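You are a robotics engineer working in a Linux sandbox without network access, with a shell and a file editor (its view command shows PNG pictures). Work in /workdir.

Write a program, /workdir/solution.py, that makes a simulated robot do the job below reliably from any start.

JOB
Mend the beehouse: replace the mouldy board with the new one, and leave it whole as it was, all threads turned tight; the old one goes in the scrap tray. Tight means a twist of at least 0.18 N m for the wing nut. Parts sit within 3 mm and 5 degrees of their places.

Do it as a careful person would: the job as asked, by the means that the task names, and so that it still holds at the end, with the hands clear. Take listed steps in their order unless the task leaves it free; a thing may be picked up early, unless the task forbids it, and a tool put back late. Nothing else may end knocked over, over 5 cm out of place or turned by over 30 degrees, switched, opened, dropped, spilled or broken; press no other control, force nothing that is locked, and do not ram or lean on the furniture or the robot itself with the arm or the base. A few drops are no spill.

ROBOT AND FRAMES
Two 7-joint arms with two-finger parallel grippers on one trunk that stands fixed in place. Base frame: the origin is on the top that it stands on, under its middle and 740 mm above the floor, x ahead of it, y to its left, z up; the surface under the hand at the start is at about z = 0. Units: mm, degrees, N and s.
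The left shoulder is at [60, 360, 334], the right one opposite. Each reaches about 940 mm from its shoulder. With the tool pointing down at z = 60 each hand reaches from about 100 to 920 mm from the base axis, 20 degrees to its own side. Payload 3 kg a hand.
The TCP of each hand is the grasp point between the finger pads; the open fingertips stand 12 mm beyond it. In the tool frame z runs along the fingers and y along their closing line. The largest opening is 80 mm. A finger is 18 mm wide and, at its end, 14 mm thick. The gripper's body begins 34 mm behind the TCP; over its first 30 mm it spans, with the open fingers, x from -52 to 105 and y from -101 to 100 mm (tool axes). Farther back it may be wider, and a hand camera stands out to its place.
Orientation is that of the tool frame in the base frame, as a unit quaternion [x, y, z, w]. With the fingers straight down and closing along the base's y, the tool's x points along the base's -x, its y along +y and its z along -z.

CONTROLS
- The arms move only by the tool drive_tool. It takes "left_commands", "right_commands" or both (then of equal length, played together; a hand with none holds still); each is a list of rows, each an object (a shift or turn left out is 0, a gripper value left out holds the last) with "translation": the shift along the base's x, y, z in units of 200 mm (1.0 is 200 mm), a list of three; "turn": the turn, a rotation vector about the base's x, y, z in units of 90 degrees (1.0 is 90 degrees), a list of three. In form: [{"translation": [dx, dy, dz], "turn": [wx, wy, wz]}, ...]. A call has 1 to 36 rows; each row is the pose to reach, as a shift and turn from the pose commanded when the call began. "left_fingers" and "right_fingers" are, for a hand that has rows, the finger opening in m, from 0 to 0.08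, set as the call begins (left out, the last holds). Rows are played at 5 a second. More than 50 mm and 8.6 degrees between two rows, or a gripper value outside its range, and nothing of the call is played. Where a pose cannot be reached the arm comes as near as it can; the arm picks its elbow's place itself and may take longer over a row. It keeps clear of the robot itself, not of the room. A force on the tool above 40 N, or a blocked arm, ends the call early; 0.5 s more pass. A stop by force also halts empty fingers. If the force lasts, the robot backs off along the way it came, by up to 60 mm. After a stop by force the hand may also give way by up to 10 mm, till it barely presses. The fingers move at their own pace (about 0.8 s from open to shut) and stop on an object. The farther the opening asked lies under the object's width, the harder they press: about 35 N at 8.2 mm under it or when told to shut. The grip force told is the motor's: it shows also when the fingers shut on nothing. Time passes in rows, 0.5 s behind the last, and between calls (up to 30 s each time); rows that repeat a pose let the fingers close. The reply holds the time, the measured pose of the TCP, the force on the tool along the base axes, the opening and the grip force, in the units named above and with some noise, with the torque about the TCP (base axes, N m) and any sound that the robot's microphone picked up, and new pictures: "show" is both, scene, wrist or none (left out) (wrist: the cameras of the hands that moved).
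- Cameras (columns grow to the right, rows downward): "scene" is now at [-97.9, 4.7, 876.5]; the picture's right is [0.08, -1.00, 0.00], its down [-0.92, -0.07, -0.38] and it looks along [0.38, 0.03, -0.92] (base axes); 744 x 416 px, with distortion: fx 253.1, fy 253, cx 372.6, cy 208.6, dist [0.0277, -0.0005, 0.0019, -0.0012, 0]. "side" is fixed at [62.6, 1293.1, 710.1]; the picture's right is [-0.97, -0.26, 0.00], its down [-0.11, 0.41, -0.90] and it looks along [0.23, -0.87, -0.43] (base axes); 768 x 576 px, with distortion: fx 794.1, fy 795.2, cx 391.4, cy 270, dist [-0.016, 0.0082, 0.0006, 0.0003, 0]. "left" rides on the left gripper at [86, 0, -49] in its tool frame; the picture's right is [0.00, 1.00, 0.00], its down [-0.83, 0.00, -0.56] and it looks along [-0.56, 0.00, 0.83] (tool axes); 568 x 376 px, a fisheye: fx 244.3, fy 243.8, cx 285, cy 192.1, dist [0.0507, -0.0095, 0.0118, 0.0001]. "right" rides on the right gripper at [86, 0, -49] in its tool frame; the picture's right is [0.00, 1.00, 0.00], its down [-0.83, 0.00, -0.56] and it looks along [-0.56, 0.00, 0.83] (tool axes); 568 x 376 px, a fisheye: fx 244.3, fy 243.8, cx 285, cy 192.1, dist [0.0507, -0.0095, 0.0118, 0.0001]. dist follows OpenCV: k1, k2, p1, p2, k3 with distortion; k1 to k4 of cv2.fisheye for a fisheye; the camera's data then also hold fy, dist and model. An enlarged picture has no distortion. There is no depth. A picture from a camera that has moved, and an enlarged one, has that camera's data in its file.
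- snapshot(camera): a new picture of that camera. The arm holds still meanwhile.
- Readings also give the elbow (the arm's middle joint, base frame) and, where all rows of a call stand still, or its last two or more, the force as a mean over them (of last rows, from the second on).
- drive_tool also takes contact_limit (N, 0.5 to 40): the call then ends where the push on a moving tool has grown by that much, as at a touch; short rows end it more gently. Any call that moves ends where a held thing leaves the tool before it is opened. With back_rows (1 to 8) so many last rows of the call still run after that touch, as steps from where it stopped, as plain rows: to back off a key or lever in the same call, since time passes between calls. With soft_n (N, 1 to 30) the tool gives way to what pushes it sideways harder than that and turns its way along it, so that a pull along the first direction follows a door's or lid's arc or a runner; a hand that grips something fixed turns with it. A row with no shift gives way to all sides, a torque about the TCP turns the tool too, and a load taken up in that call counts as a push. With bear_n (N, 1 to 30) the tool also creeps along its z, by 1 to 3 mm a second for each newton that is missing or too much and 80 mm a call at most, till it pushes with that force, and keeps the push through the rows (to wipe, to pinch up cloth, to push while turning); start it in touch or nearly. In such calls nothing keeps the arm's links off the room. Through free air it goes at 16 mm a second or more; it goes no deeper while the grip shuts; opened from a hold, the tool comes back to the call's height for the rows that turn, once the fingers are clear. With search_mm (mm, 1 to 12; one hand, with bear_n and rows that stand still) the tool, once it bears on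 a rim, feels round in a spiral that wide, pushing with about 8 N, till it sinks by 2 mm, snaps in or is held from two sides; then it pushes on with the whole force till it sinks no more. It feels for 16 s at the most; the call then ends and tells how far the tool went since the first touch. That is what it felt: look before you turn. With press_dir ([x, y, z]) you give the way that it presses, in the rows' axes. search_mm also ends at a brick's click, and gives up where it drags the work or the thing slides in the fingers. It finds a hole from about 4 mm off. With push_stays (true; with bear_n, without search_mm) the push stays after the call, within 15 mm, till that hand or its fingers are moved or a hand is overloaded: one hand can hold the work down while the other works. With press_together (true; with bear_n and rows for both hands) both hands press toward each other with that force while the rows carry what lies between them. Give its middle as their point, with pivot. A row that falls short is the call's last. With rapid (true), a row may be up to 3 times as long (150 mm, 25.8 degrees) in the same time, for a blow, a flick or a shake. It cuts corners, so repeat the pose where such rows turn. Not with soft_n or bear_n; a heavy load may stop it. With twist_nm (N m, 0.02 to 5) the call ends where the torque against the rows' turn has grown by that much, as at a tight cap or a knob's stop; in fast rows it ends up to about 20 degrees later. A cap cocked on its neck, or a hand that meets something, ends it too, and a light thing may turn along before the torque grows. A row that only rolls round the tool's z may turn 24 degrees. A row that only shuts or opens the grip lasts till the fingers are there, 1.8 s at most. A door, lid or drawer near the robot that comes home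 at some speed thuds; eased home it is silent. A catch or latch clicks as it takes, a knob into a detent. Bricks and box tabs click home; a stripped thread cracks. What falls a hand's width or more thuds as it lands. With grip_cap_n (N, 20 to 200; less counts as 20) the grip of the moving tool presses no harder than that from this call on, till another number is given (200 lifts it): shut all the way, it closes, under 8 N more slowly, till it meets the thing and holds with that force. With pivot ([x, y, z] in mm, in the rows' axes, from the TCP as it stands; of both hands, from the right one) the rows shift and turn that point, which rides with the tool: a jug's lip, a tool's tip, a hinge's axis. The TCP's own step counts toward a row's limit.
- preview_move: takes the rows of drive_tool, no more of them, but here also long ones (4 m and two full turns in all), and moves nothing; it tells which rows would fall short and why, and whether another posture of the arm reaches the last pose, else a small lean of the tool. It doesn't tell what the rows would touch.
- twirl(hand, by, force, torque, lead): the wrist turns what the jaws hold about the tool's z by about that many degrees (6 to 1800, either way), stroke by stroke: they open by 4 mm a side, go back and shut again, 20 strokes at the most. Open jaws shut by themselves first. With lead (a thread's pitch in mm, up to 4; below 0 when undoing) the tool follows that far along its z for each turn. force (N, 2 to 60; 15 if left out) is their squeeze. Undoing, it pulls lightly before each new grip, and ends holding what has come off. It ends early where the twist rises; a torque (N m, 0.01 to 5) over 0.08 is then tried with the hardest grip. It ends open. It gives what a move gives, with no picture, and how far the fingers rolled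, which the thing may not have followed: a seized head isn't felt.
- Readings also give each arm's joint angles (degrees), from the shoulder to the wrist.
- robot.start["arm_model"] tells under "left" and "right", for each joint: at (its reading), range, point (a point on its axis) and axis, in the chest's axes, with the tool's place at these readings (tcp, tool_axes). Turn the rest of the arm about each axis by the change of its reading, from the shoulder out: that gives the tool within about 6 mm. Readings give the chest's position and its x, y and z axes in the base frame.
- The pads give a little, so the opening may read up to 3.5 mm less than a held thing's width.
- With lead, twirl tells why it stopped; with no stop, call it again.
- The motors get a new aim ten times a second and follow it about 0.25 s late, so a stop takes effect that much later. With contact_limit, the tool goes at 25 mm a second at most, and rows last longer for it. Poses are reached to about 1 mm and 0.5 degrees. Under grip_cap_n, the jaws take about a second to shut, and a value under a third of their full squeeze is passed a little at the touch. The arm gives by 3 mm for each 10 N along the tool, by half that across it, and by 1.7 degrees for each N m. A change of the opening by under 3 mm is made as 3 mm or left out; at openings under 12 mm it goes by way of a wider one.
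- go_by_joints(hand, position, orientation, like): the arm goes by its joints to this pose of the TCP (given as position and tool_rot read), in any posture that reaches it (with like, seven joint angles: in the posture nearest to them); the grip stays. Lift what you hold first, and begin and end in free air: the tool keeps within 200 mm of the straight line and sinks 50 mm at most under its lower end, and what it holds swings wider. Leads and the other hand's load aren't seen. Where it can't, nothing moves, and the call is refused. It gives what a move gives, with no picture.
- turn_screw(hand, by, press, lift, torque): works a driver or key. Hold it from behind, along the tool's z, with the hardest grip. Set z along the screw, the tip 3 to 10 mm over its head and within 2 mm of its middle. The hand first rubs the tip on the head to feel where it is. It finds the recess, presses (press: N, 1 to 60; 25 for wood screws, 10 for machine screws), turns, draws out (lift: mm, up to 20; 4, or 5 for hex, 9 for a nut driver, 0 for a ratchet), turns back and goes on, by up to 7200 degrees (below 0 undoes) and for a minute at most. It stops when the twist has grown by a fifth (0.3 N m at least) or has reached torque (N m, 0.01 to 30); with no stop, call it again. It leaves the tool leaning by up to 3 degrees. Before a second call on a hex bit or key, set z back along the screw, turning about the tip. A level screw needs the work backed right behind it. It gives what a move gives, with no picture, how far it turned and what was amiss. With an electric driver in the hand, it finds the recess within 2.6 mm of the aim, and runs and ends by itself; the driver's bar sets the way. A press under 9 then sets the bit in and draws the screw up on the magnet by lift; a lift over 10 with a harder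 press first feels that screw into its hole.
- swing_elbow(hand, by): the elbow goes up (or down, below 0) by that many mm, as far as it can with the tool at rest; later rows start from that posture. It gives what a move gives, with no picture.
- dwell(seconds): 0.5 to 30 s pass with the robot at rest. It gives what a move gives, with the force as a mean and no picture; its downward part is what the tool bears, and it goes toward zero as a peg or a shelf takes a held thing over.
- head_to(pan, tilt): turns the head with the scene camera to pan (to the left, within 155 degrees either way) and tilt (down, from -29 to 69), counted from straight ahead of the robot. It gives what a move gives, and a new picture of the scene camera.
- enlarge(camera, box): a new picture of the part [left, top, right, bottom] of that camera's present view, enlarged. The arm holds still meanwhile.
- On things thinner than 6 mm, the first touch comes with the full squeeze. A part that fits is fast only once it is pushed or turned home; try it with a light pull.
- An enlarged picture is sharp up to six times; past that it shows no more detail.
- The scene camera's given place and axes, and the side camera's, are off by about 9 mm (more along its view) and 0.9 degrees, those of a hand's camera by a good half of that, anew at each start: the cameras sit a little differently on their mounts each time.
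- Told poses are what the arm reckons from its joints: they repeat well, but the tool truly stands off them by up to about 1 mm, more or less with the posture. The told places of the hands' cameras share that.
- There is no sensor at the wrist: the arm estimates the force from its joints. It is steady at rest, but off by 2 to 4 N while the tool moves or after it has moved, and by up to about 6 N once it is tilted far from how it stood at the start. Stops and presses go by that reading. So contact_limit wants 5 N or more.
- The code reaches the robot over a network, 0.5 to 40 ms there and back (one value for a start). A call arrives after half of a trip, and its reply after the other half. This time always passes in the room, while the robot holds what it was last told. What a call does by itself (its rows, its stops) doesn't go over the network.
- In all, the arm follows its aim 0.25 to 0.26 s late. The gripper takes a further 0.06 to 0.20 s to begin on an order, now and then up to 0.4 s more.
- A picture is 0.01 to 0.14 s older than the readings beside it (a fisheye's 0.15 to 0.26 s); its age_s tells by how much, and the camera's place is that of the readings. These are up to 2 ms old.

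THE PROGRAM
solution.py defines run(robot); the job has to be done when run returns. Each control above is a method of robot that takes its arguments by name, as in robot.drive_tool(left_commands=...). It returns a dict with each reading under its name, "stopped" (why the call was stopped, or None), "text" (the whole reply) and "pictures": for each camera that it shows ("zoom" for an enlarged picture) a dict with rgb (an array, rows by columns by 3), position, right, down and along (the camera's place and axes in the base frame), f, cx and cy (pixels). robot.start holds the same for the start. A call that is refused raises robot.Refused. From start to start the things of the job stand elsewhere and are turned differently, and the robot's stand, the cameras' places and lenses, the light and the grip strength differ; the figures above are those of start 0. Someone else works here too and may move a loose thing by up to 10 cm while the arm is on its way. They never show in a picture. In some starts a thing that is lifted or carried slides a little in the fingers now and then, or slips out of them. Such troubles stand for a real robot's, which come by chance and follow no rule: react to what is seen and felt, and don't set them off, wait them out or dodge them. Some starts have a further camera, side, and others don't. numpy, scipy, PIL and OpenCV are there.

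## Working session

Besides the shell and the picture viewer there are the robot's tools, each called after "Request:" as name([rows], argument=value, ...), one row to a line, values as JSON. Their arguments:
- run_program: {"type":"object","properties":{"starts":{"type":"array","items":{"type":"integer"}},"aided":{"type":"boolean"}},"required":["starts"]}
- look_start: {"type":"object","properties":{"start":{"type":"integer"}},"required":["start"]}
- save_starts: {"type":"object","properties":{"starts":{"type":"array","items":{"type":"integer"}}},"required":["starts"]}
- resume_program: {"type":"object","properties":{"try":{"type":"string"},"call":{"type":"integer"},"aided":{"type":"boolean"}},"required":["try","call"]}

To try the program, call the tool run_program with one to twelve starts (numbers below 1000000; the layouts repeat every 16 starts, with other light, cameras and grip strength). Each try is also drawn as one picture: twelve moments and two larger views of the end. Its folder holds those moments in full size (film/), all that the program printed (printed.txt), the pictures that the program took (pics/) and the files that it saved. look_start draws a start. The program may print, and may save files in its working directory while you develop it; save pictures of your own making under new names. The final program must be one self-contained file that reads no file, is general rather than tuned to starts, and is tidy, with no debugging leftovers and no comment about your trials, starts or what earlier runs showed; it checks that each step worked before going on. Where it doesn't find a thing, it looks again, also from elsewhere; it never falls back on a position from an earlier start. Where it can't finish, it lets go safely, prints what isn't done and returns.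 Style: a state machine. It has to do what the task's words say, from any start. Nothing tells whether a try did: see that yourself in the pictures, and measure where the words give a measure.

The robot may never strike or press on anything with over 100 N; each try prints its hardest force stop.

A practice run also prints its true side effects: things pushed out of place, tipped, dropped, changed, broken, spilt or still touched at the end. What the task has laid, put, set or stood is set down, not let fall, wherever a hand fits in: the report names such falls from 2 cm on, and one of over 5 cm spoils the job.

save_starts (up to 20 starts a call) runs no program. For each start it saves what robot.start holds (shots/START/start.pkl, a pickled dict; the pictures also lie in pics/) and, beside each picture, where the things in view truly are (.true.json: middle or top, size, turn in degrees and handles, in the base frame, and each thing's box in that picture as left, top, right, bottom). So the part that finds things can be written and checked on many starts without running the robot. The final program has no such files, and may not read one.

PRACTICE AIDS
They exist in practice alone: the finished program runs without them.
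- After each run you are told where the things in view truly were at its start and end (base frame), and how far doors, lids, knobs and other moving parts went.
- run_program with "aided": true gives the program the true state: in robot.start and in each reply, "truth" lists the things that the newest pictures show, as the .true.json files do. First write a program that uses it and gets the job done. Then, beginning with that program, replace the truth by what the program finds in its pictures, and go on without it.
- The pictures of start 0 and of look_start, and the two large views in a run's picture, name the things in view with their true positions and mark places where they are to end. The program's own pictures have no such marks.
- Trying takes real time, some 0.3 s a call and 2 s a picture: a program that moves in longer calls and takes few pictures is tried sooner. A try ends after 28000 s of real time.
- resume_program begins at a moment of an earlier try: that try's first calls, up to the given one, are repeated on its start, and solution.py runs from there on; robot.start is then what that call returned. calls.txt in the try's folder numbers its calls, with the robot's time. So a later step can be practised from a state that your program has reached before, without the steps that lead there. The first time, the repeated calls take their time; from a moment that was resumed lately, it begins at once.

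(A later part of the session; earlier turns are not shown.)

```bash
cd /workdir && ls && wc -l src/* && cat build.py devtail.py
```

```text
__pycache__
build.py
cal.pkl
core.py
dev.py
devtail.py
exp1.py
fing.pkl
mont.py
mounts.pkl
off.py
pics
runs
shots
solution.py
src
start0
sumry.py
t1.py
t10.py
t11.py
t12.py
t13.py
t14.py
t15.py
t16.py
t2.py
t3.py
t4.py
t5.py
t6.py
t7.py
t8.py
t9.py
tq.py
v
vis.py
  145 src/a_geometry.py
  142 src/b_vision.py
  228 src/c_things.py
  122 src/d_arms.py
  137 src/e_bench.py
  278 src/f_hands.py
   90 src/g_nuts.py
  162 src/h_job.py
 1304 total
import glob,sys
src='\n\n'.join(open(f).read() for f in sorted(glob.glob('/workdir/src/[a-h]_*.py')))
a=dict(x.split('=') for x in sys.argv[1:] if '=' in x)
if 'final' not in sys.argv: src+=f"\nRESUME={a.get('resume')!r}\nSTOP={a.get('stop')!r}\n"+open('/workdir/devtail.py').read()
open('/workdir/solution.py','w').write(src); compile(src,'solution.py','exec'); print(src.count('\n'),'lines')


# ================================================================ development harness (not part of the final program)
import pickle, traceback, time as _time, sys as _sys, types as _types
np.set_printoptions(precision=1, suppress=True, linewidth=200)
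_LOG = open('log.txt', 'w', buffering=1)
_print = print
def log(*a): _print(*a, file=_LOG)
def print(*a): log('PRINT', *a); _print(*a)
_KEYS = ('t:', 'left_', 'right_', 'chest', 'head', 'stop')
_f = lambda v, n=1: ' '.join(f'{x:.{n}f}' for x in v)
_P = lambda p: f'[{_f(p[:3, 3])} {heading(p):.1f}]'
_S = dict(calls=0, views=[], truth={}, job=None)

class Proxy:
    def __init__(s, robot): s._r = robot; s.start = robot.start; s.Refused = robot.Refused
    def __getattr__(s, name):
        if name.startswith('_'): raise AttributeError(name)
        def call(**kw):
            o = getattr(s._r, name)(**kw); _S['calls'] += 1
            for t in o.get('truth') or []: _S['truth'][t['name'] + (str(round(t['centre'][0] / 40)) if 0 else '')] = t
            _S['last'] = o.get('truth') or _S.get('last')
            if name == 'preview_move' and 'fall short' in o['text']: log('   preview', o['text'][:330].replace('\n', ' '))
            if name == 'drive_tool':
                side = 'left' if 'left_commands' in kw else 'right'
                g = lambda k: o[f'{side}_{k}']
                extra = ' / '.join(l for l in o['text'].split('\n') if not l.startswith(_KEYS) and 'joints allow' not in l)
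                log(f"#{_S['calls']} {o['t']} {side[0]} n{len(kw[side + '_commands'])} [{_f(g('position'))}] {heading(frame(turn=Rotation.from_quat(g('tool_rot')).as_rotvec(degrees=True))):.0f} F[{_f(g('contact_force'), 0)}] T{g('torque')[2]:.2f} g{g('finger_gap')} j{g('joint angles')[6]:.0f} e{g('elbow')[2]:.0f}", (o['stopped'] or '')[:90], extra[:200])
            return o
        return call

def _true(thing):
    key = {'beehouse': 'slate', 'roof': 'nest roof', 'board 4': 'mouldy', 'board 5': 'green', 'board 6': 'orange', 'board 3': 'red'}.get(thing.name, 'wing' if 'nut' in thing.name else thing.name)
    c = [t for t in _S.get('last') or [] if t['name'].startswith(key)]
    if not c or thing.offset is None: return ''
    t = min(c, key=lambda t: norm(np.array(t.get('centre', t.get('top')))[:2] - thing.pose[:2, 3]))
    mid = carry(thing.pose, (0, 0, thing.shape.height / 2)); e = mid - t.get('centre', t.get('top'))
    return f"err[{_f(e)} {wrap(heading(thing.pose) - t['yaw'] - (0 if 'nut' in thing.name else 90), 360 if thing.shape is BOARD else 180):.1f}] tilt{t.get('tilt')}"

def _wrap(owner, name, after=None, before=None):
    f = owner[name] if isinstance(owner, dict) else getattr(owner, name)
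    def g(*a, **k):
        if before: before(*a, **k)
        r = f(*a, **k)
        if after: after(r, *a, **k)
        return r
    g.__name__ = name
    if isinstance(owner, dict): owner[name] = g
    else: setattr(owner, name, g)

def _view(v, arm, box=None):
    _S['views'].append(dict(tag=str(_S['calls']), side=arm.side, pic=v.picture, p=v.tool[:3, 3], gap=v.gap, mount=arm.mount, truth=_S.get('last'), call=_S['calls'],
                            world=[(t.name, t.pose) for t in _S['job'].bench.things()]))
    log(f"   look {len(_S['views']) - 1} #{_S['calls']}")
_G = globals()
_wrap(Arm, 'look', _view)
_wrap(_G, 'align', lambda r, *a: _S.__setitem__('share', r[1]))
_wrap(_G, 'seek', lambda r, *a: log('   seek', r[0] is not None and _P(r[0]), round(float(r[1]), 2)))
_wrap(_G, 'closed_end', lambda r, *a: log('   end', round(float(r), 2)))
_wrap(_G, 'mount_from_fingers', lambda r, *a: log('   mount', r[0][:3, 3] - CAMERA[:3, 3], round(r[1], 2)))
_wrap(_G, 'fit_in_hand', lambda r, v, sh, p, reach: log('   fit', (inv(p) @ r[0])[:3, 3], turn_of(inv(p) @ r[0]), round(r[1], 2)))
_wrap(Bench, 'track', lambda r, b, v, t, *a: log('   track', t.name, r, round(_S['share'], 2), _P(t.pose), _true(t)))
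_wrap(Bench, 'examine', lambda r, b, v, t: log('   examine', t.name, r, np.round(t.colours, 2).tolist()))
_wrap(Hands, 'check_hold', lambda r, h, arm: log('   hold', arm.held.name, arm.held.offset[:3, 3], _true(arm.held)))
_wrap(Hands, 'lower', lambda r, *a: log('   lower', round(r, 1)))
_wrap(Winder, 'is_fast', lambda r, w: log('   fast', r, round(w.height, 2)))
for _n in ('find', 'seize', 'set_down', 'thread', 'drag', 'view_house'):
    _wrap(Hands, _n, before=lambda h, *a, _n=_n, **k: log('>', _n, *[getattr(x, 'name', None) or getattr(x, 'side', '') for x in a]))

class _Pick(pickle.Pickler):
    def persistent_id(s, o):
        if isinstance(o, Proxy): return 'robot'
        for k in ('BOARD', 'ROOF', 'NUT', 'FOOT', 'TRAY', 'LEAFLET', 'TRUNK', 'Job', 'Bench', 'Hands', 'Arm', 'Thing', 'Mishap', 'OutOfReach'):
            if o is _G[k]: return k
def _load(path, robot):
    class U(pickle.Unpickler):
        def persistent_load(s, k): return robot if k == 'robot' else _G[k]
    return U(open(path, 'rb')).load()
def _state(job, *a, _n=None):
    log(f"== {_n} at call {_S['calls']}")
    try: _Pick(open(f"job_{_S['calls']}.pkl", 'wb')).dump(job)
    except Exception as e: log('no pickle', e)
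for _n in ('survey', 'fetch', 'unscrew', 'unstack', 'scrap', 'restack', 'fasten', 'square', 'inspect', 'recover'):
    _wrap(Job, _n, before=partial(_state, _n=_n))

def run(robot):
    robot = Proxy(robot)
    try:
        job = _load(RESUME, robot) if RESUME else Job(robot)
        if RESUME: _S['calls'] = int(RESUME.split('_')[-1][:-4])
        _S['job'] = job
        if STOP: setattr(Job, STOP, lambda self: None)
        job.run()
    except Exception:
        log(traceback.format_exc()); _print(traceback.format_exc()[-600:])
    finally:
        pickle.dump(_S['views'], open('data.pkl', 'wb')); _print('\n' * 3)
```

```bash
cd /workdir && cat src/a_geometry.py src/b_vision.py
```

```text
from functools import partial
from itertools import islice

import cv2
import numpy as np
from scipy.spatial import cKDTree
from scipy.spatial.transform import Rotation

# ---------------------------------------------------------------- geometry
# Poses are 4 x 4 matrices; lengths are in mm and angles in degrees.

inv = np.linalg.inv
norm = np.linalg.norm


def frame(place=(0, 0, 0), turn=(0, 0, 0)):
    pose = np.eye(4)
    pose[:3, :3] = cv2.Rodrigues(np.radians(np.array(turn, float)))[0]
    pose[:3, 3] = place
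    return pose


def flat(x=0, y=0, z=0, yaw=0):
    return frame((x, y, z), (0, 0, yaw))


def nudge(v):
    return frame(v[:3], v[3:6])


def raised(pose, by):
    return flat(z=by) @ pose


def at_height(pose, z):
    return raised(pose, z - pose[2, 3])


def carry(pose, points):
    return np.asarray(points, float) @ pose[:3, :3].T + pose[:3, 3]


def turn_of(pose):
    return Rotation.from_matrix(pose[:3, :3]).as_rotvec(degrees=True)


def heading(pose):
    return np.degrees(np.arctan2(-pose[0, 1], pose[1, 1]))


def wrap(angle, period=360):
    return (angle + period / 2) % period - period / 2


def apart(a, b):
    return norm(a[:2, 3] - b[:2, 3])


def differ(a, b):
    """How far two poses differ, in mm and in degrees."""
    return norm(a[:3, 3] - b[:3, 3]), norm(turn_of(inv(a) @ b))


def close(a, b, mm, degrees):
    shift, turn = differ(a, b)
    return shift <= mm and turn <= degrees


def grip(x=0, y=0, z=0, yaw=0, lean=0):
    """Tool pointing down. At yaw 0 its camera is on the -x side; a positive lean lifts the camera's side."""
    return flat(x, y, z, yaw) @ frame(turn=(0, 180 + lean, 0))


def steps(limit, step):
    return np.arange(-limit, limit + 1e-6, step)


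def grid(*axes):
    return np.stack(np.meshgrid(*axes, indexing='ij'), -1).reshape(-1, len(axes)).astype(float)


def block(x, y, z, pose=np.eye(4)):
    """A box as (pose of its middle, half sizes), from its ranges along the axes of `pose`."""
    ranges = np.array([r if np.ndim(r) else (-r, r) for r in (x, y, z)], float)
    return pose @ frame(ranges.mean(1)), np.ptp(ranges, axis=1) / 2


def moved(pose, blocks):
    return [(pose @ middle, half) for middle, half in blocks]


def distance(blocks, points):
    """Distance of each point from the nearest of the boxes."""
    gaps = [norm(np.maximum(np.abs((points - m[:3, 3]) @ m[:3, :3]) - half, 0), axis=1) for m, half in blocks]
    return np.min(gaps, axis=0)


def hidden(blocks, eye, points):
    """Which points lie behind one of the boxes, seen from `eye`."""
    behind = np.zeros(len(points), bool)
    for middle, half in blocks:
        start = (eye - middle[:3, 3]) @ middle[:3, :3]
        ray = (points - eye) @ middle[:3, :3] + 1e-9
        near, far = (-(half - .3) - start) / ray, (half - .3 - start) / ray
        enter, leave = np.minimum(near, far).max(1), np.maximum(near, far).min(1)
        behind |= (enter < leave) & (enter < 1) & (enter > 0)
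    return behind


def lines(ends, step=4.0):
    """Points along straight edges, as rows of place and direction."""
    rows = []
    for a, b in np.array(ends, float):
        count = max(2, round(norm(b - a) / step))
        share = (np.arange(count)[:, None] + .5) / count
        rows.append(np.hstack([a + share * (b - a), np.tile((b - a) / norm(b - a), (count, 1))]))
    return np.vstack(rows)


def circle(x, y, z, radius, count=12):
    angle = np.arange(count) * 2 * np.pi / count
    c, s, zero = np.cos(angle), np.sin(angle), np.zeros(count)
    return np.stack([x + radius * c, y + radius * s, z + zero, -s, c, zero], 1)


def outline(x, y, z, step=4.0, corner=0):
    ends = [((s * x, corner - y, z), (s * x, y - corner, z)) for s in (1, -1)]
    return lines(ends + [((corner - x, s * y, z), (x - corner, s * y, z)) for s in (1, -1)], step)


def mirrored(edges, axis):
    flip = np.ones(6)
    flip[[axis, axis + 3]] = -1
    return np.vstack([edges, edges * flip])


def carried(pose, edges):
    return np.hstack([carry(pose, edges[:, :3]), edges[:, 3:] @ pose[:3, :3].T])


def flanks(x, radius, low, high, eye, step=2.0):
    """The two contour lines of an upright cylinder, seen from `eye`."""
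    towards = np.array([eye[0] - x, eye[1]])
    side = radius * np.array([-towards[1], towards[0]]) / (norm(towards) + 1e-9)
    return lines([((x + u, v, low), (x + u, v, high)) for u, v in (side, -side)], step)
# ---------------------------------------------------------------- pictures

CAMERA = frame((86, 0, -49), (0, -34.2, 0)) @ flat(yaw=90)
DIRECTIONS = 12


class View:
    """One picture of a hand camera, with the pose of the tool and of the camera."""

    def __init__(self, picture, place, gap, mount):
        self.picture, self.gap = picture, gap
        axes = np.stack([picture['right'], picture['down'], picture['along']], 1)
        self.tool = frame(place)
        self.tool[:3, :3] = Rotation.from_matrix(axes @ CAMERA[:3, :3].T).as_matrix()
        self.set_mount(mount)
        rgb = picture['rgb'].astype(np.float32) / 255
        self.image = cv2.GaussianBlur(np.sqrt(rgb + .02), (0, 0), .7)
        self.logs = np.log(cv2.GaussianBlur(rgb, (0, 0), 1.0) + .012)
        self.ridges = {}

    def set_mount(self, mount):
        self.camera = self.tool @ mount
        self.eye = self.camera[:3, 3]

    def pixels(self, points, camera=None):
        camera = self.camera if camera is None else camera
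        p = self.picture
        x, y, z = np.moveaxis((points - camera[:3, 3]) @ camera[:3, :3], -1, 0)
        if p.get('model') == 'fisheye':
            radius = np.hypot(x, y) + 1e-9
            angle = np.minimum(np.arctan2(radius, z), 1.6)
            scale = angle * np.polyval([*p['dist'][3::-1], 1], angle * angle) / radius
        else:
            scale = 1 / np.maximum(z, 1e-3)
        return np.stack([p['cx'] + p['f'] * scale * x, p['cy'] + p.get('fy', p['f']) * scale * y], -1)

    def frames(self, uv):
        """Which pixels lie inside the picture and its lens circle."""
        height, width = self.image.shape[:2]
        inside = (uv > 3).all(-1) & (uv < (width - 4, height - 4)).all(-1)
        if self.picture.get('model') == 'fisheye':
            inside &= norm(uv - (self.picture['cx'], self.picture['cy']), axis=-1) < 272
        return inside

    def sees(self, points, blocks):
        return self.frames(self.pixels(points)) & ~hidden(blocks, self.eye, points)

    def sample(self, image, uv):
        """Values of `image` (rows, columns, ...) at the nearest pixels."""
        height, width = image.shape[:2]
        return image[np.clip(uv[..., 1] + .5, 0, height - 1).astype(int), np.clip(uv[..., 0] + .5, 0, width - 1).astype(int)]

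    def normals(self, edges, camera=None):
        uv = self.pixels(edges[:, :3], camera)
        along = self.pixels(edges[:, :3] + .1 * edges[:, 3:], camera) - uv
        return uv, along[:, ::-1] * (1, -1) / (norm(along, axis=1)[:, None] + 1e-9)

    def edge_map(self, blur):
        """How clearly there is an edge across each of a few directions, 0 to 1, per pixel."""
        if blur not in self.ridges:
            dx, dy = (cv2.Scharr(self.image, -1, *order, scale=1 / 16) for order in ((1, 0), (0, 1)))
            angles = np.arange(DIRECTIONS) * np.pi / DIRECTIONS
            slope = np.stack([norm(dx * np.float32(np.cos(a)) + dy * np.float32(np.sin(a)), axis=2) for a in angles], -1)
            slope = np.maximum(slope - np.roll(slope, DIRECTIONS // 2, -1) - .006, 0)
            self.ridges[blur] = cv2.GaussianBlur(slope / (slope + .05), (0, 0), blur)
        return self.ridges[blur]

    def support(self, edges, shifts, blur, camera=None):
        """Mean edge strength under the model, for each shift of it."""
        normal = self.normals(edges, camera)[1]
        way = np.round(np.arctan2(normal[:, 1], normal[:, 0]) * DIRECTIONS / np.pi).astype(int) % DIRECTIONS
        strength = self.edge_map(blur)
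        uv = self.pixels(edges[:, :3] + shifts[:, None], camera)
        uv = np.clip(uv + .5, 0, (strength.shape[1] - 1, strength.shape[0] - 1)).astype(int)
        return strength[uv[..., 1], uv[..., 0], way].mean(1)

    def nearest_edges(self, edges, reach, camera=None):
        """For each model point the best picture edge within `reach` pixels: place, normal and weight."""
        uv, normal = self.normals(edges, camera)
        offsets = steps(reach + 1, .5)
        spots = (uv[:, None, None] + offsets[:, None, None] * normal[:, None, None]
                 + steps(1.5, 1.5)[:, None] * (normal[:, ::-1] * (-1, 1))[:, None, None])
        spots = spots.astype(np.float32).reshape(len(uv), -1, 2)
        profile = cv2.remap(self.image, spots, None, cv2.INTER_CUBIC, borderMode=cv2.BORDER_REPLICATE)
        profile = profile.reshape(len(uv), -1, 3, 3).mean(2)
        slope = norm(profile[:, 2:] - profile[:, :-2], axis=2)
        before, here, after, offsets = slope[:, :-2], slope[:, 1:-1], slope[:, 2:], offsets[2:-2]
        merit = np.sqrt(here) * ((here >= before) & (here > after)) * np.exp(-.7 * (offsets / reach) ** 2)
        best = np.arange(len(uv)), merit.argmax(1)
        bend = np.minimum(before[best] - 2 * here[best] + after[best], -1e-9)
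        offset = offsets[best[1]] + np.clip(.25 * (before[best] - after[best]) / bend, -.5, .5)
        weight = (merit[best] > 0) * self.frames(uv) * np.clip((here[best] - .008) / .03, 0, 1)
        return uv + offset[:, None] * normal, normal, weight


def fit_edges(model, spread, reaches):
    """Fits parameters, each with a prior `spread` about zero, to the picture edges.

    model(x) lists (view, camera pose, edges). Returns x and the share of edge points that were met.
    """
    x = np.zeros(len(spread))
    prior = np.diag(1 / np.square(spread, dtype=float))
    for reach in reaches:
        found = [view.nearest_edges(edges, reach, camera) for view, camera, edges in model(x)]
        weight = np.concatenate([f[2] for f in found])

        def misses(y):
            return np.concatenate([((view.pixels(edges[:, :3], camera) - uv) * normal).sum(1)
                                   for (view, camera, edges), (uv, normal, _) in zip(model(y), found)])

        miss = misses(x)
        slopes = np.stack([(misses(x + .01 * e) - miss) / .01 for e in np.eye(len(x))], 1)
        for tolerance in (reach / 2, reach / 3, reach / 4):
            trust = weight / (1 + (miss / tolerance) ** 2)
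            step = -np.linalg.solve(slopes.T * trust @ slopes + prior, slopes.T @ (trust * miss) + prior @ x)
            x, miss = x + step, miss + slopes @ step
    return x, np.mean((np.abs(miss) < .8) & (weight > .25))


# Edges of one finger (tool axes, y from the pad's face) and of the hand's body, as the hand camera sees them.
FINGER_EDGES = lines([((10.8, 8.1, 6.1), (10.8, 8.1, -6.2)), ((10.6, 13, 6), (10.6, 13.1, -6.3)),
                      ((10.7, 14.5, -7.4), (12.1, 23.1, -22.3)), ((10.9, 24.9, -24.4), (10.8, 24.9, -31)),
                      ((10, 6.8, -7.3), (-4.5, 6.8, -7.4)), ((-7.3, 7.7, -8.2), (-8.2, 13.1, -17.3)),
                      ((-7.3, 1.4, -6.5), (-7.4, 5.9, -6.5)), ((8, 2.1, 9.8), (8.9, 11, 9.4))], 1.2)
BODY_EDGE = lines([((15.1, -60, -34.9), (15.1, 60, -34.9))], 8)
MOUNT_SPREAD = [6, 6, 6, .4, .4, .4]


def finger_edges(view):
    fingers = mirrored(carried(flat(y=view.gap / 2), FINGER_EDGES), 1)
    return carried(view.tool, np.vstack([fingers, BODY_EDGE]))


def mount_from_fingers(view):
    """Where the camera truly sits on the hand, and the share of finger edges that agree with it."""
    edges, shift = finger_edges(view), np.zeros(3)
    for limit, step, blur in ((15, 1.5, 4), (2, .5, 1.5)):
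        shifts = shift + grid(*[steps(limit, step)] * 3)
        shift = shifts[view.support(edges, -shifts @ view.tool[:3, :3].T, blur, view.tool @ CAMERA).argmax()]
    rough = frame(shift) @ CAMERA
    x, share = fit_edges(lambda x: [(view, view.tool @ rough @ nudge(x), edges)], MOUNT_SPREAD, (5, 3, 2, 2))
    return rough @ nudge(x), share
```

```bash
cd /workdir && cat src/c_things.py
```

```text
# ---------------------------------------------------------------- things
# A part's frame lies in the middle of its underside, with x along its length.

ROD_X, ROD_TOP, FOOT_TOP, TRAY_FLOOR = 45, 161, 22, 4


class Shape:
    """Visible edges, solid boxes, and the top face by whose colour the shape is sought."""

    def __init__(self, half, height, edges, blocks, period, face=None, border=8, upright=()):
        self.half, self.height, self.blocks, self.period, self.upright = half, height, blocks, period, upright
        self.fixed_edges = edges
        self.face, x, y = face or (flat(z=height), *half)
        self.inside = carry(self.face, grid(np.linspace(-.92, .92, 9) * x, np.linspace(-.88, .88, 5) * y, [0]))
        self.outside = carry(self.face, outline(x + border, y + border, 0, (x + y + 2 * border) / 10)[:, :3])
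        self.skin = np.vstack([carry(m, grid(*[np.linspace(-h, h, int(h / (5 + min(max(half), 200) / 25)) + 2) for h in size]))
                               for m, size in blocks])

    def edges(self, eye):
        return np.vstack([self.fixed_edges] + [flanks(*cylinder, eye) for cylinder in self.upright])


def board_shape():
    """Four grooves run from the open end at -x to an end wall at +x."""
    sides = [((-75, y, 16), (67.5, y, 16)) for y in (7.3, 14.8, 18.2, 25.7)]
    ends = [((-75, a, 16), (-75, b, 16)) for a, b in ((0, 7.3), (14.8, 18.2), (25.7, 29))]
    ends += [((67.5, a, 16), (67.5, b, 16)) for a, b in ((7.3, 14.8), (18.2, 25.7))] + [((75, 0, 16), (75, 29, 16))]
    half = np.vstack([lines(sides, 12), lines([((-75, 29, 16), (75, 29, 16))], 6), lines(ends, 2)])
    edges = [mirrored(half, 1), mirrored(circle(ROD_X, 0, 16, 3.6, 16), 0), outline(75, 29, 0, 10)]
    return Shape((75, 29), 16, np.vstack(edges), [block(75, 29, (0, 16))], 360)


def roof_shape():
    quarter = np.vstack([lines([((0, 12, 30), (88, 12, 30)), ((0, 46, 4), (88, 46, 4))], 6),
                         lines([((88, 0, 30), (88, 12, 30)), ((88, 16, 16.7), (88, 46, 4))], 3)])
    edges = [mirrored(mirrored(quarter, 0), 1), mirrored(circle(ROD_X, 0, 30, 3.6, 16), 0)]
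    blocks = [block(88, 46, (0, 4)), block(88, 28, (0, 11)), block(88, 12, (0, 30))]
    return Shape((88, 46), 30, np.vstack(edges), blocks, 180, (flat(z=8), 88, 46), 10)


def nut_shape():
    profile = [(4.7, 10.4), (12, 20), (18, 20), (18, 10.5)]
    wing = [((a, 2, b), (c, 2, d)) for (a, b), (c, d) in zip(profile, profile[1:])]
    wing = np.vstack([mirrored(lines(wing, 2), 1), lines([((x, -2, 20), (x, 2, 20)) for x in (12, 18)], 1.3)])
    rim = circle(0, 0, 10.4, 7.4, 28)
    edges = [mirrored(wing, 0), rim[np.abs(rim[:, 1]) > 2.5], circle(0, 0, 10.4, 2.75, 16)]
    blocks = [block(5.2, 5.2, (0, 10), flat(yaw=yaw)) for yaw in (0, 45)] + [block(12, 2, (4, 11))]
    blocks += [block(x, 2, (10.5, 20)) for x in ((12, 18), (-18, -12))]
    return Shape((18, 7.5), 20, np.vstack(edges), blocks, 180, (flat(z=11), 12, 4), 16, [(0, 7.4, 2, 9)])


def foot_shape():
    rods = (-ROD_X, ROD_X)
    edges = [outline(95, 54.7, FOOT_TOP, 5, 3)] + [circle(x, 0, ROD_TOP, 1.5, 8) for x in rods]
    blocks = [block(95, 55, (0, FOOT_TOP))] + [block((x - 2, x + 2), 2, (FOOT_TOP, ROD_TOP)) for x in rods]
    return Shape((95, 55), FOOT_TOP, np.vstack(edges), blocks, 360, upright=[(x, 3, 127, 157) for x in rods])


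def tray_shape():
    walls = [block((s * 100, s * 104), 59, (0, 28)) for s in (1, -1)] + [block(104, (s * 55, s * 59), (0, 28)) for s in (1, -1)]
    return Shape((104, 59), 28, outline(104, 59, 28, 5, 14), walls + [block(100, 55, (0, TRAY_FLOOR))], 180,
                 (flat(z=24), 104, 59), 10)


def leaflet_shape():
    """A sheet that leans back towards +x, on its stand."""
    sheet = frame((-29, 0, 132.5), (0, -63, 0))
    blocks = [block(149, 210, (-4, 0), sheet), block((30, 97), 210, (0, 60)), block((30, 60), 210, (0, 200))]
    return Shape((97, 210), 265, carried(sheet, outline(148.5, 210, 0, 10)), blocks, 360, (sheet, 148.5, 210), 14)


def trunk_shape():
    """The foot of the robot's pole and the bases of its arms."""
    bases = [block(x, y, (0, z), flat(y=side)) for side in (360, -360)
             for x, y, z in (((0, 132), 45, 140), ((-90, 108), 72, 140), ((-90, 80), 95, 20))]
    return Shape((200, 455), 140, None, bases + [block(45, 45, (0, 300))], 360)


BOARD, ROOF, NUT, FOOT = board_shape(), roof_shape(), nut_shape(), foot_shape()
TRAY, LEAFLET, TRUNK = tray_shape(), leaflet_shape(), trunk_shape()

# Colours as log red/green, log blue/green and, where it tells, log brightness; all counted from the bench top's.
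YELLOW, BRASS, TERRACOTTA = (-.03, -.68, 0), (.08, -.7, 0), (.34, -.16, 0)
BLACK, WHITE = (-.2, .19, -.7), (-.21, .15, .73)


class Thing:
    """A thing and what carries it: the bench (None), another thing or an arm."""

    def __init__(self, name, shape, *colours, home=None):
        self.name, self.shape, self.colours, self.home = name, shape, list(colours), home
        self.carrier = self.offset = None

    @property
    def pose(self):
        return self.offset if self.carrier is None else self.carrier.pose @ self.offset

    def set(self, pose, carrier=None):
        self.carrier, self.offset = carrier, pose if carrier is None else inv(carrier.pose) @ pose

    def blocks(self):
        return moved(self.pose, self.shape.blocks)

    def skin(self):
        return carry(self.pose, self.shape.skin)

    def edges(self, eye):
        return carried(self.pose, self.shape.edges(carry(inv(self.pose), eye)))


def tints(view, bench):
    """Each pixel's colour, counted from the bench top's."""
    red, green, blue = np.moveaxis(view.logs, -1, 0)
    return np.stack([red - green, blue - green, view.logs.max(-1)], -1) - np.float32(bench)


def bench_colour(view):
    """The colour that most of the bench top in this view has."""
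    uv = view.pixels(grid(steps(240, 15) + 380, steps(450, 15), [0]))
    colours = view.sample(tints(view, 0), uv[view.frames(uv)])
    return np.median(colours[colours[:, 0] > np.median(colours[:, 0])], 0)


def likeness(view, bench, colours):
    """0 to 1 per pixel: how well it matches one of the colours."""
    tint, best = tints(view, bench), 0
    for *hue, light in colours:
        size = norm(hue)
        along, across = tint[..., :2] @ np.float32(hue) / size, tint[..., :2] @ np.float32([-hue[1], hue[0]]) / size
        match = np.clip((along / size - .35) / .3, 0, 1) * np.exp(-(across / (.08 + .27 * np.abs(along))) ** 4)
        if light:
            match *= np.clip(tint[..., 2] / light * 3 + .2, 0, 1)
        best = np.maximum(best, match)
    return best


def seek(view, match, shape, places, blocks, yaws=None):
    """The pose, at one of the places, where the shape's top face best covers the matching pixels; and its score."""
    middles = places + (0, 0, shape.face[2, 3])
    places = places[view.sample(cv2.blur(match, (5, 5)), view.pixels(middles)) > .3]
    places = places[view.sees(places + (0, 0, shape.face[2, 3]), blocks)]
    best = None, 0
    for yaw in np.arange(-90, 90, 5) if yaws is None else yaws:
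        if len(places):
            uv = [view.pixels(carry(flat(yaw=yaw), points) + places[:, None]) for points in (shape.inside, shape.outside)]
            inside, outside = ((view.sample(match, u) * view.frames(u)).mean(1) for u in uv)
            score = inside - outside
            if score.max() > best[1]:
                best = flat(*places[score.argmax()], yaw), score.max()
    return best


def align(view, edges, pose, reach, swing, blocks):
    """The slide and turn on the level, about `pose`, that lays the edges on the picture's; and the share met."""
    edges = edges[view.sees(edges[:, :3], blocks)]
    if len(edges) < 25:
        return np.eye(4), 0
    centre = frame(pose[:3, 3])
    local = carried(inv(centre), edges)
    pitch = norm(edges[:, :3] - view.eye, axis=1).min() / view.picture['f']
    step = max(1.6 * pitch, reach / 9)
    shifts = grid(steps(step * np.ceil(reach / step), step), steps(step * np.ceil(reach / step), step), [0])
    turn = np.degrees(1.5 * step / norm(local[:, :2], axis=1).max())
    yaws = steps(turn * np.ceil(swing / turn), turn)
    scores = np.array([view.support(carried(centre @ flat(yaw=yaw), local), shifts, 1.0) for yaw in yaws])
    row, column = np.unravel_index(scores.argmax(), scores.shape)
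    start = centre @ flat(*shifts[column], yaws[row])
    x, share = fit_edges(lambda x: [(view, view.camera, carried(start @ flat(x[0], x[1], 0, x[2]), local))],
                         (3, 3, 5), (3, 2, 2))
    return start @ flat(x[0], x[1], 0, x[2]) @ inv(centre), share


def hand_blocks(gap):
    """The gripper, its camera and its flange, in tool axes."""
    fingers = [block(10, np.sort(s * (gap / 2 + np.array(y))), z)
               for s in (1, -1) for y, z in (((0, 14), (-8, 12)), ((6, 21), (-18, -8)), ((4, 25), (-34, -18)))]
    return fingers + [block(18, 101, (-50, -34)), block(26, 103, (-100, -50)), block((-52, -26), 17, (-84, -44)),
                      block((66, 106), 24, (-70, -34)), block((55, 90), 14, (-95, -66)), block((26, 60), 14, (-110, -82)),
                      block(46, 46, (-170, -100))]


def own_blocks(view):
    """What of the hand stands in its camera's way."""
    return moved(view.tool, hand_blocks(view.gap)[:8])


def fit_in_hand(view, shape, pose, reach):
    """The pose of a held part that may have slid or tipped between the pads; and the share of edges met."""
    def edges_at(placed):
        edges = carried(placed, shape.edges(carry(inv(placed), view.eye)))
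        return edges[view.sees(edges[:, :3], own_blocks(view) + moved(placed, shape.blocks))]

    best = pose, -1
    shifts = grid(steps(reach, .75), [0], steps(reach, .75)) @ view.tool[:3, :3].T
    for tip in steps(reach, 1):
        tipped = view.tool @ frame(turn=(0, tip, 0)) @ inv(view.tool) @ pose
        edges = edges_at(tipped)
        if len(edges) >= 20:
            scores = view.support(edges, shifts, 1.5)
            if scores.max() > best[1]:
                best = frame(shifts[scores.argmax()]) @ tipped, scores.max()
    if best[1] < 0:
        return pose, 0
    local = carried(inv(view.tool), edges_at(best[0]))
    x, share = fit_edges(lambda x: [(view, view.camera, carried(view.tool @ nudge(x), local))],
                         (2, .5, 2, .2, 2, .2), (4, 3, 2))
    return view.tool @ nudge(x) @ inv(view.tool) @ best[0], share


def closed_end(view, pose, blocks):
    """Above 0 where the board's end wall lies at its +x end: only at the open end do grooves break the top face."""
    contrast = []
    for end in (-1, 1):
        along = end * np.array([69.5, 71, 72.5])
        groove, rib = (carry(pose, grid(along, across, [16])) for across in ((-22, -11, 11, 22), (-3, -1, 1, 3)))
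        seen = view.sees(groove, blocks) & view.sees(rib, blocks)
        if seen.sum() < 5:
            return 0
        groove, rib = (view.sample(view.logs, view.pixels(points[seen])) for points in (groove, rib))
        contrast.append(np.median(norm(groove - rib, axis=1)))
    return contrast[0] - contrast[1]


def rib_colours(view, bench, pose, blocks):
    """The colours along a board's middle rib."""
    points = grid(steps(70, 2), steps(5, 2.5), [16])
    points = carry(pose, points[np.abs(np.abs(points[:, 0]) - ROD_X) > 6])
    return view.sample(tints(view, bench), view.pixels(points[view.sees(points, blocks)]))
```

```bash
cd /workdir && cat src/d_arms.py src/e_bench.py
```

```text
# ---------------------------------------------------------------- arms


class Mishap(Exception):
    """A step has gone wrong in a way that a fresh look may mend. `lost` is a thing that has to be found anew."""

    def __init__(self, what, lost=None):
        super().__init__(what)
        self.lost = lost


class OutOfReach(Mishap):
    """The hand cannot get at the thing where it lies."""


class Arm:
    """Moves one hand along poses and keeps its readings."""

    NEAR, FAR = 212, 706  # the distances from shoulder to wrist that the elbow can make

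    def __init__(self, robot, side, rest):
        self.robot, self.side, self.rest = robot, side, rest
        self.sign = 1 if side == 'left' else -1
        self.shoulder = np.array([60, 360 * self.sign, 334])
        self.mount = self.held = None
        self.read(robot.start)
        self.aim = self.pose

    def read(self, reply):
        place, turn, self.gap, torque = (reply[f'{self.side}_{key}'] for key in ('position', 'tool_rot', 'finger_gap', 'torque'))
        self.pose, self.twist = frame(place, Rotation.from_quat(turn).as_rotvec(degrees=True)), torque[2]

    def wrist(self, pose):
        back = carry(pose, (0, 0, -207))
        inward = self.shoulder - back
        inward -= pose[:3, 2] * (inward @ pose[:3, 2])
        return back + 88 * inward / norm(inward)

    def span(self, pose):
        return norm(self.wrist(pose) - self.shoulder)

    def bearing(self, pose):
        return np.degrees(np.arctan2(pose[1, 3] - self.shoulder[1], pose[0, 3] - self.shoulder[0]))

    def roll(self, pose):
        """The tool's heading, counted from the middle of the last joint's range."""
        return wrap(heading(pose) - self.bearing(pose) + 45 * self.sign)

    def reaches(self, pose, spare=0):
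        return self.NEAR + spare <= self.span(pose) <= self.FAR - spare and abs(self.roll(pose)) < 140

    def in_reach(self, pose, spare=4):
        """The pose, leant about the TCP just so far that the arm spans it."""
        across, centre = flat(yaw=self.bearing(pose))[:3, 1], frame(pose[:3, 3])
        for _ in range(45):
            span = self.span(pose)
            if self.NEAR + spare <= span <= self.FAR - spare:
                break
            pose = centre @ frame(turn=across * (1 if span < self.FAR / 2 else -1)) @ inv(centre) @ pose
        return pose

    def blocks(self, pose, gap, laden):
        """The hand and the wrist; if laden, also what the hand holds."""
        blocks = moved(pose, hand_blocks(gap)) + [block((-60, 134), 60, (-55, 60), flat(*self.wrist(pose), self.bearing(pose)))]
        return blocks + (moved(pose @ self.held.offset, self.held.shape.blocks) if laden and self.held else [])

    def path(self, *poses, pace=45, turn=8):
        """Rows from the present aim through the poses. They go round the shoulder, and the wrist stays in its range."""
        rows, pivot = [], frame(self.shoulder)
        for start, goal in zip((self.aim, *poses), poses):
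            swing = wrap(self.bearing(goal) - self.bearing(start))
            yaw = swing + self.roll(goal) - self.roll(start)
            tilt = turn_of(inv(start) @ flat(yaw=-yaw) @ goal)
            a, b = start[:3, 3] - self.shoulder, carry(flat(yaw=-swing), goal[:3, 3] - self.shoulder)
            length = np.hypot(norm(b - a), np.radians(swing) * max(norm(a[:2]), norm(b[:2])))
            count = int(max(1, np.ceil(length / pace), np.ceil(np.hypot(yaw, norm(tilt)) / turn)))
            for share in np.arange(1, count + 1) / count:
                rows.append(flat(yaw=yaw * share) @ start @ frame(turn=tilt * share))
                rows[-1][:3, 3] = carry(pivot @ flat(yaw=swing * share), a + share * (b - a))
        return rows

    def commands(self, rows):
        return {f'{self.side}_commands': [{'translation': ((row[:3, 3] - self.aim[:3, 3]) / 200).tolist(),
                                           'turn': (turn_of(row @ inv(self.aim)) / 90).tolist()} for row in rows]}

    def can(self, rows):
        rows = rows[::-(len(rows) // 37 + 1)][::-1]
        return 'fall short' not in self.robot.preview_move(**self.commands(rows))['text']

    def play(self, rows, gap=None, **limits):
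        """Plays the rows; False where one of the given limits has ended them."""
        fingers = {} if gap is None else {f'{self.side}_fingers': gap / 1000}
        for first in range(0, len(rows), 36):
            part = rows[first:first + 36]
            reply = self.robot.drive_tool(**self.commands(part), **fingers, **limits)
            self.read(reply)
            stopped = reply['stopped']
            if not stopped and ('bear_n' in limits or close(self.pose, part[-1], 5, 4)):
                self.aim = self.pose if 'bear_n' in limits else part[-1]
                continue
            self.aim = self.pose
            if stopped and 'asked' in stopped:
                return False
            raise Mishap(f'the {self.side} hand was ' + (stopped or 'left short of its aim'))
        return True

    def move(self, *poses, gap=None, settle=2, **pace):
        """Sets the fingers, then goes through the poses and comes to rest."""
        rows = [self.aim] * (gap is not None) + self.path(*poses, **pace)
        self.play(rows + rows[-1:] * settle, gap)

    def feel(self, goal, force):
        """Goes slowly to the goal or to a touch. Returns how far the goal still is."""
        self.play(self.path(goal, pace=5), contact_limit=force)
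        return differ(self.aim, goal)[0]

    def look(self, box=None):
        """A picture from the hand at rest. The next move starts from where the hand truly is."""
        reply = self.robot.enlarge(camera=self.side, box=box) if box else self.robot.snapshot(camera=self.side)
        view = View(next(iter(reply['pictures'].values())), self.pose[:3, 3], self.gap, CAMERA if self.mount is None else self.mount)
        self.pose = self.aim = view.tool
        return view
# ---------------------------------------------------------------- the bench

BOARDS, NUT_SEAT, NUT_START = 6, 148, 154.5
SPOTS = grid(np.arange(150, 700, 15), np.arange(-400, 340, 15), [0])


class Bench:
    """What stands on the bench, kept up to date from pictures."""

    def __init__(self):
        self.house, self.trunk = Thing('beehouse', FOOT), Thing('robot', TRUNK)
        self.tray, self.leaflet = Thing('scrap tray', TRAY, BLACK), Thing('leaflet', LEAFLET, WHITE)
        self.new = Thing('new board', BOARD, YELLOW)
        self.boards = [Thing(f'board {n + 1}', BOARD, home=flat(z=FOOT_TOP + 16 * n)) for n in range(BOARDS)]
        self.roof = Thing('roof', ROOF, TERRACOTTA, home=flat(z=FOOT_TOP + 16 * BOARDS))
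        self.nuts = [Thing(f'{name} wing nut', NUT, BRASS, home=flat(x, 0, NUT_START))
                     for name, x in (('near', -ROD_X), ('far', ROD_X))]
        self.trunk.set(flat())
        for part in self.boards + [self.roof]:
            part.carrier, part.offset = self.house, part.home
        for nut in self.nuts:
            nut.carrier, nut.offset = self.house, at_height(nut.home, NUT_SEAT)
        self.colour, self.bare = None, np.zeros(len(SPOTS), bool)

    def things(self, but=()):
        """The things whose place is known."""
        things = [self.trunk, self.leaflet, self.tray, self.house, self.new, self.roof] + self.boards + self.nuts
        return [thing for thing in things if thing not in but and thing.offset is not None
                and (thing.carrier is not self.house or self.house.offset is not None)]

    def top(self):
        """The uppermost of the parts that are stacked on the rods."""
        stacked = [part for part in self.boards + [self.new, self.roof] if part.carrier is self.house]
        return max(stacked, key=lambda part: part.offset[2, 3], default=self.house)

    def screens(self, view, but=()):
        """All that may hide something in this view."""
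        return own_blocks(view) + [box for thing in self.things(but) for box in thing.blocks()]

    def note_bare(self, view):
        """Marks the spots at which the view shows bare bench top."""
        if self.colour is None:
            self.colour = bench_colour(view)
        tint = np.abs(view.sample(cv2.medianBlur(tints(view, self.colour), 5), view.pixels(SPOTS)))
        self.bare |= view.sees(SPOTS, self.screens(view)) & (tint < (.14, .14, .6)).all(1)

    def track(self, view, thing, reach=8):
        """Corrects the pose of a thing that lies about where it was; False if it isn't there."""
        parts = [thing, self.top()] if thing is self.house else [thing]
        edges = np.vstack([part.edges(view.eye) for part in parts])
        shift, share = align(view, edges, thing.pose, reach, 90 if thing.shape is NUT else 6, self.screens(view))
        face = carry(shift @ parts[-1].pose, parts[-1].shape.inside)
        face = face[view.sees(face, self.screens(view, [parts[-1]]))]
        if len(face) > 8 and parts[-1].colours:
            share *= view.sample(likeness(view, self.colour, parts[-1].colours), view.pixels(face)).mean() > .25
        if share < .5:
            return False
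        thing.set(shift @ thing.pose, thing.carrier)
        if thing.shape is BOARD and closed_end(view, thing.pose, self.screens(view)) < -.2:
            thing.set(thing.pose @ flat(yaw=180), thing.carrier)
        return True

    def spot(self, view, thing):
        """Finds the thing in the view: where it was, or else wherever its colour shows."""
        if thing.offset is not None and self.track(view, thing):
            return True
        sought = self.top() if thing is self.house else thing
        rise = sought.offset[2, 3] if thing is self.house else 0
        step = {NUT: 3, LEAFLET: 12}.get(sought.shape, 6)
        places = grid(steps(360, step) + 360, steps(720, step), [rise])
        own = [thing] + [part for part in self.things() if part.carrier is thing]
        pose, score = seek(view, likeness(view, self.colour, sought.colours), sought.shape, places,
                           self.screens(view, own), steps(45, 3) if thing is self.leaflet else None)
        if score < .4:
            return False
        before = thing.carrier, thing.offset
        if thing is self.house and thing.offset is not None and abs(wrap(heading(pose) - heading(thing.pose))) > 90:
            pose = pose @ flat(yaw=180)
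        if self.in_tray(pose, thing):
            thing.set(at_height(pose, TRAY_FLOOR), self.tray)
        else:
            thing.set(at_height(pose, 0))
        if self.track(view, thing, 2 * step):
            return True
        thing.carrier, thing.offset = before
        return False

    def in_tray(self, pose, thing):
        if thing is self.tray or self.tray.offset is None:
            return False
        return (np.abs(carry(inv(self.tray.pose), pose[:3, 3])[:2]) < TRAY.half).all()

    def sits(self, view, part):
        """Whether the view shows the part lying flat at its place on the rods."""
        home = self.house.pose @ part.offset
        pose, share = fit_in_hand(view, part.shape, home, 6)
        return share > .55 and close(pose, home, 2.5, 2)

    def examine(self, view, board):
        """Learns a stacked board's colour and which way it faces. True if it is blotched with mould."""
        if closed_end(view, board.pose, self.screens(view)) < 0:
            board.offset = board.home = board.offset @ flat(yaw=180)
        colours = rib_colours(view, self.colour, board.pose, self.screens(view))
        mouldy = np.ptp(np.percentile(colours[:, 1], (25, 75))) > .19
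        board.colours = [YELLOW, BLACK] if mouldy else [(*np.median(colours[:, :2], 0), 0)]
        return mouldy

    def clearances(self, arm, poses, gap, but=(), laden=True):
        """For each pose of the arm's tool, the room that is left to the things and to the bench top."""
        points = np.vstack([thing.skin() for thing in self.things([arm.held, *but])])
        rooms = []
        for pose in poses:
            blocks = arm.blocks(pose, gap, laden)
            near = points[norm(points - carry(pose, (0, 0, -100)), axis=1) < 260]
            lowest = min(middle[2, 3] - np.abs(middle[2, :3]) @ half for middle, half in blocks[6:10])
            rooms.append(distance(blocks, near).min(initial=lowest))
        return np.array(rooms)

    def room(self, shape, pose, but=()):
        """How far a shape at this pose would be from the things on the bench, seen from above."""
        points = np.vstack([thing.skin() for thing in self.things(but)]) * (1, 1, 0)
        return distance([block(*shape.half, 1, pose)], points).min()

    def free_places(self, part, yaws):
        """Poses on the bare bench with room for the part and for fingers round it, the handiest first."""
        points = np.vstack([thing.skin() for thing in self.things([part])])[:, :2]
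        crowd = cKDTree(points)
        spots = SPOTS[crowd.query(SPOTS[:, :2])[0] > part.shape.half[1] + 32]
        rim = np.vstack([outline(*part.shape.half, 0, 12)[:, :3], part.shape.inside * (1, 1, 0)])
        places = []
        for rank, yaw in enumerate(yaws):
            covered = (spots[:, None] + carry(flat(yaw=yaw), rim))[..., :2]
            fits = crowd.query(covered, distance_upper_bound=33)[0].min(1) > 32
            bare = self.bare[cKDTree(SPOTS[:, :2]).query(covered[fits])[1]].mean(1)
            cost = norm(spots[fits] - self.house.pose[:3, 3], axis=1) + 1000 * np.maximum(.9 - bare, 0) + 60 * rank
            places += [(c, flat(*spot, yaw)) for c, spot in zip(cost, spots[fits])]
        return [place for _, place in sorted(places, key=lambda entry: entry[0])]
```

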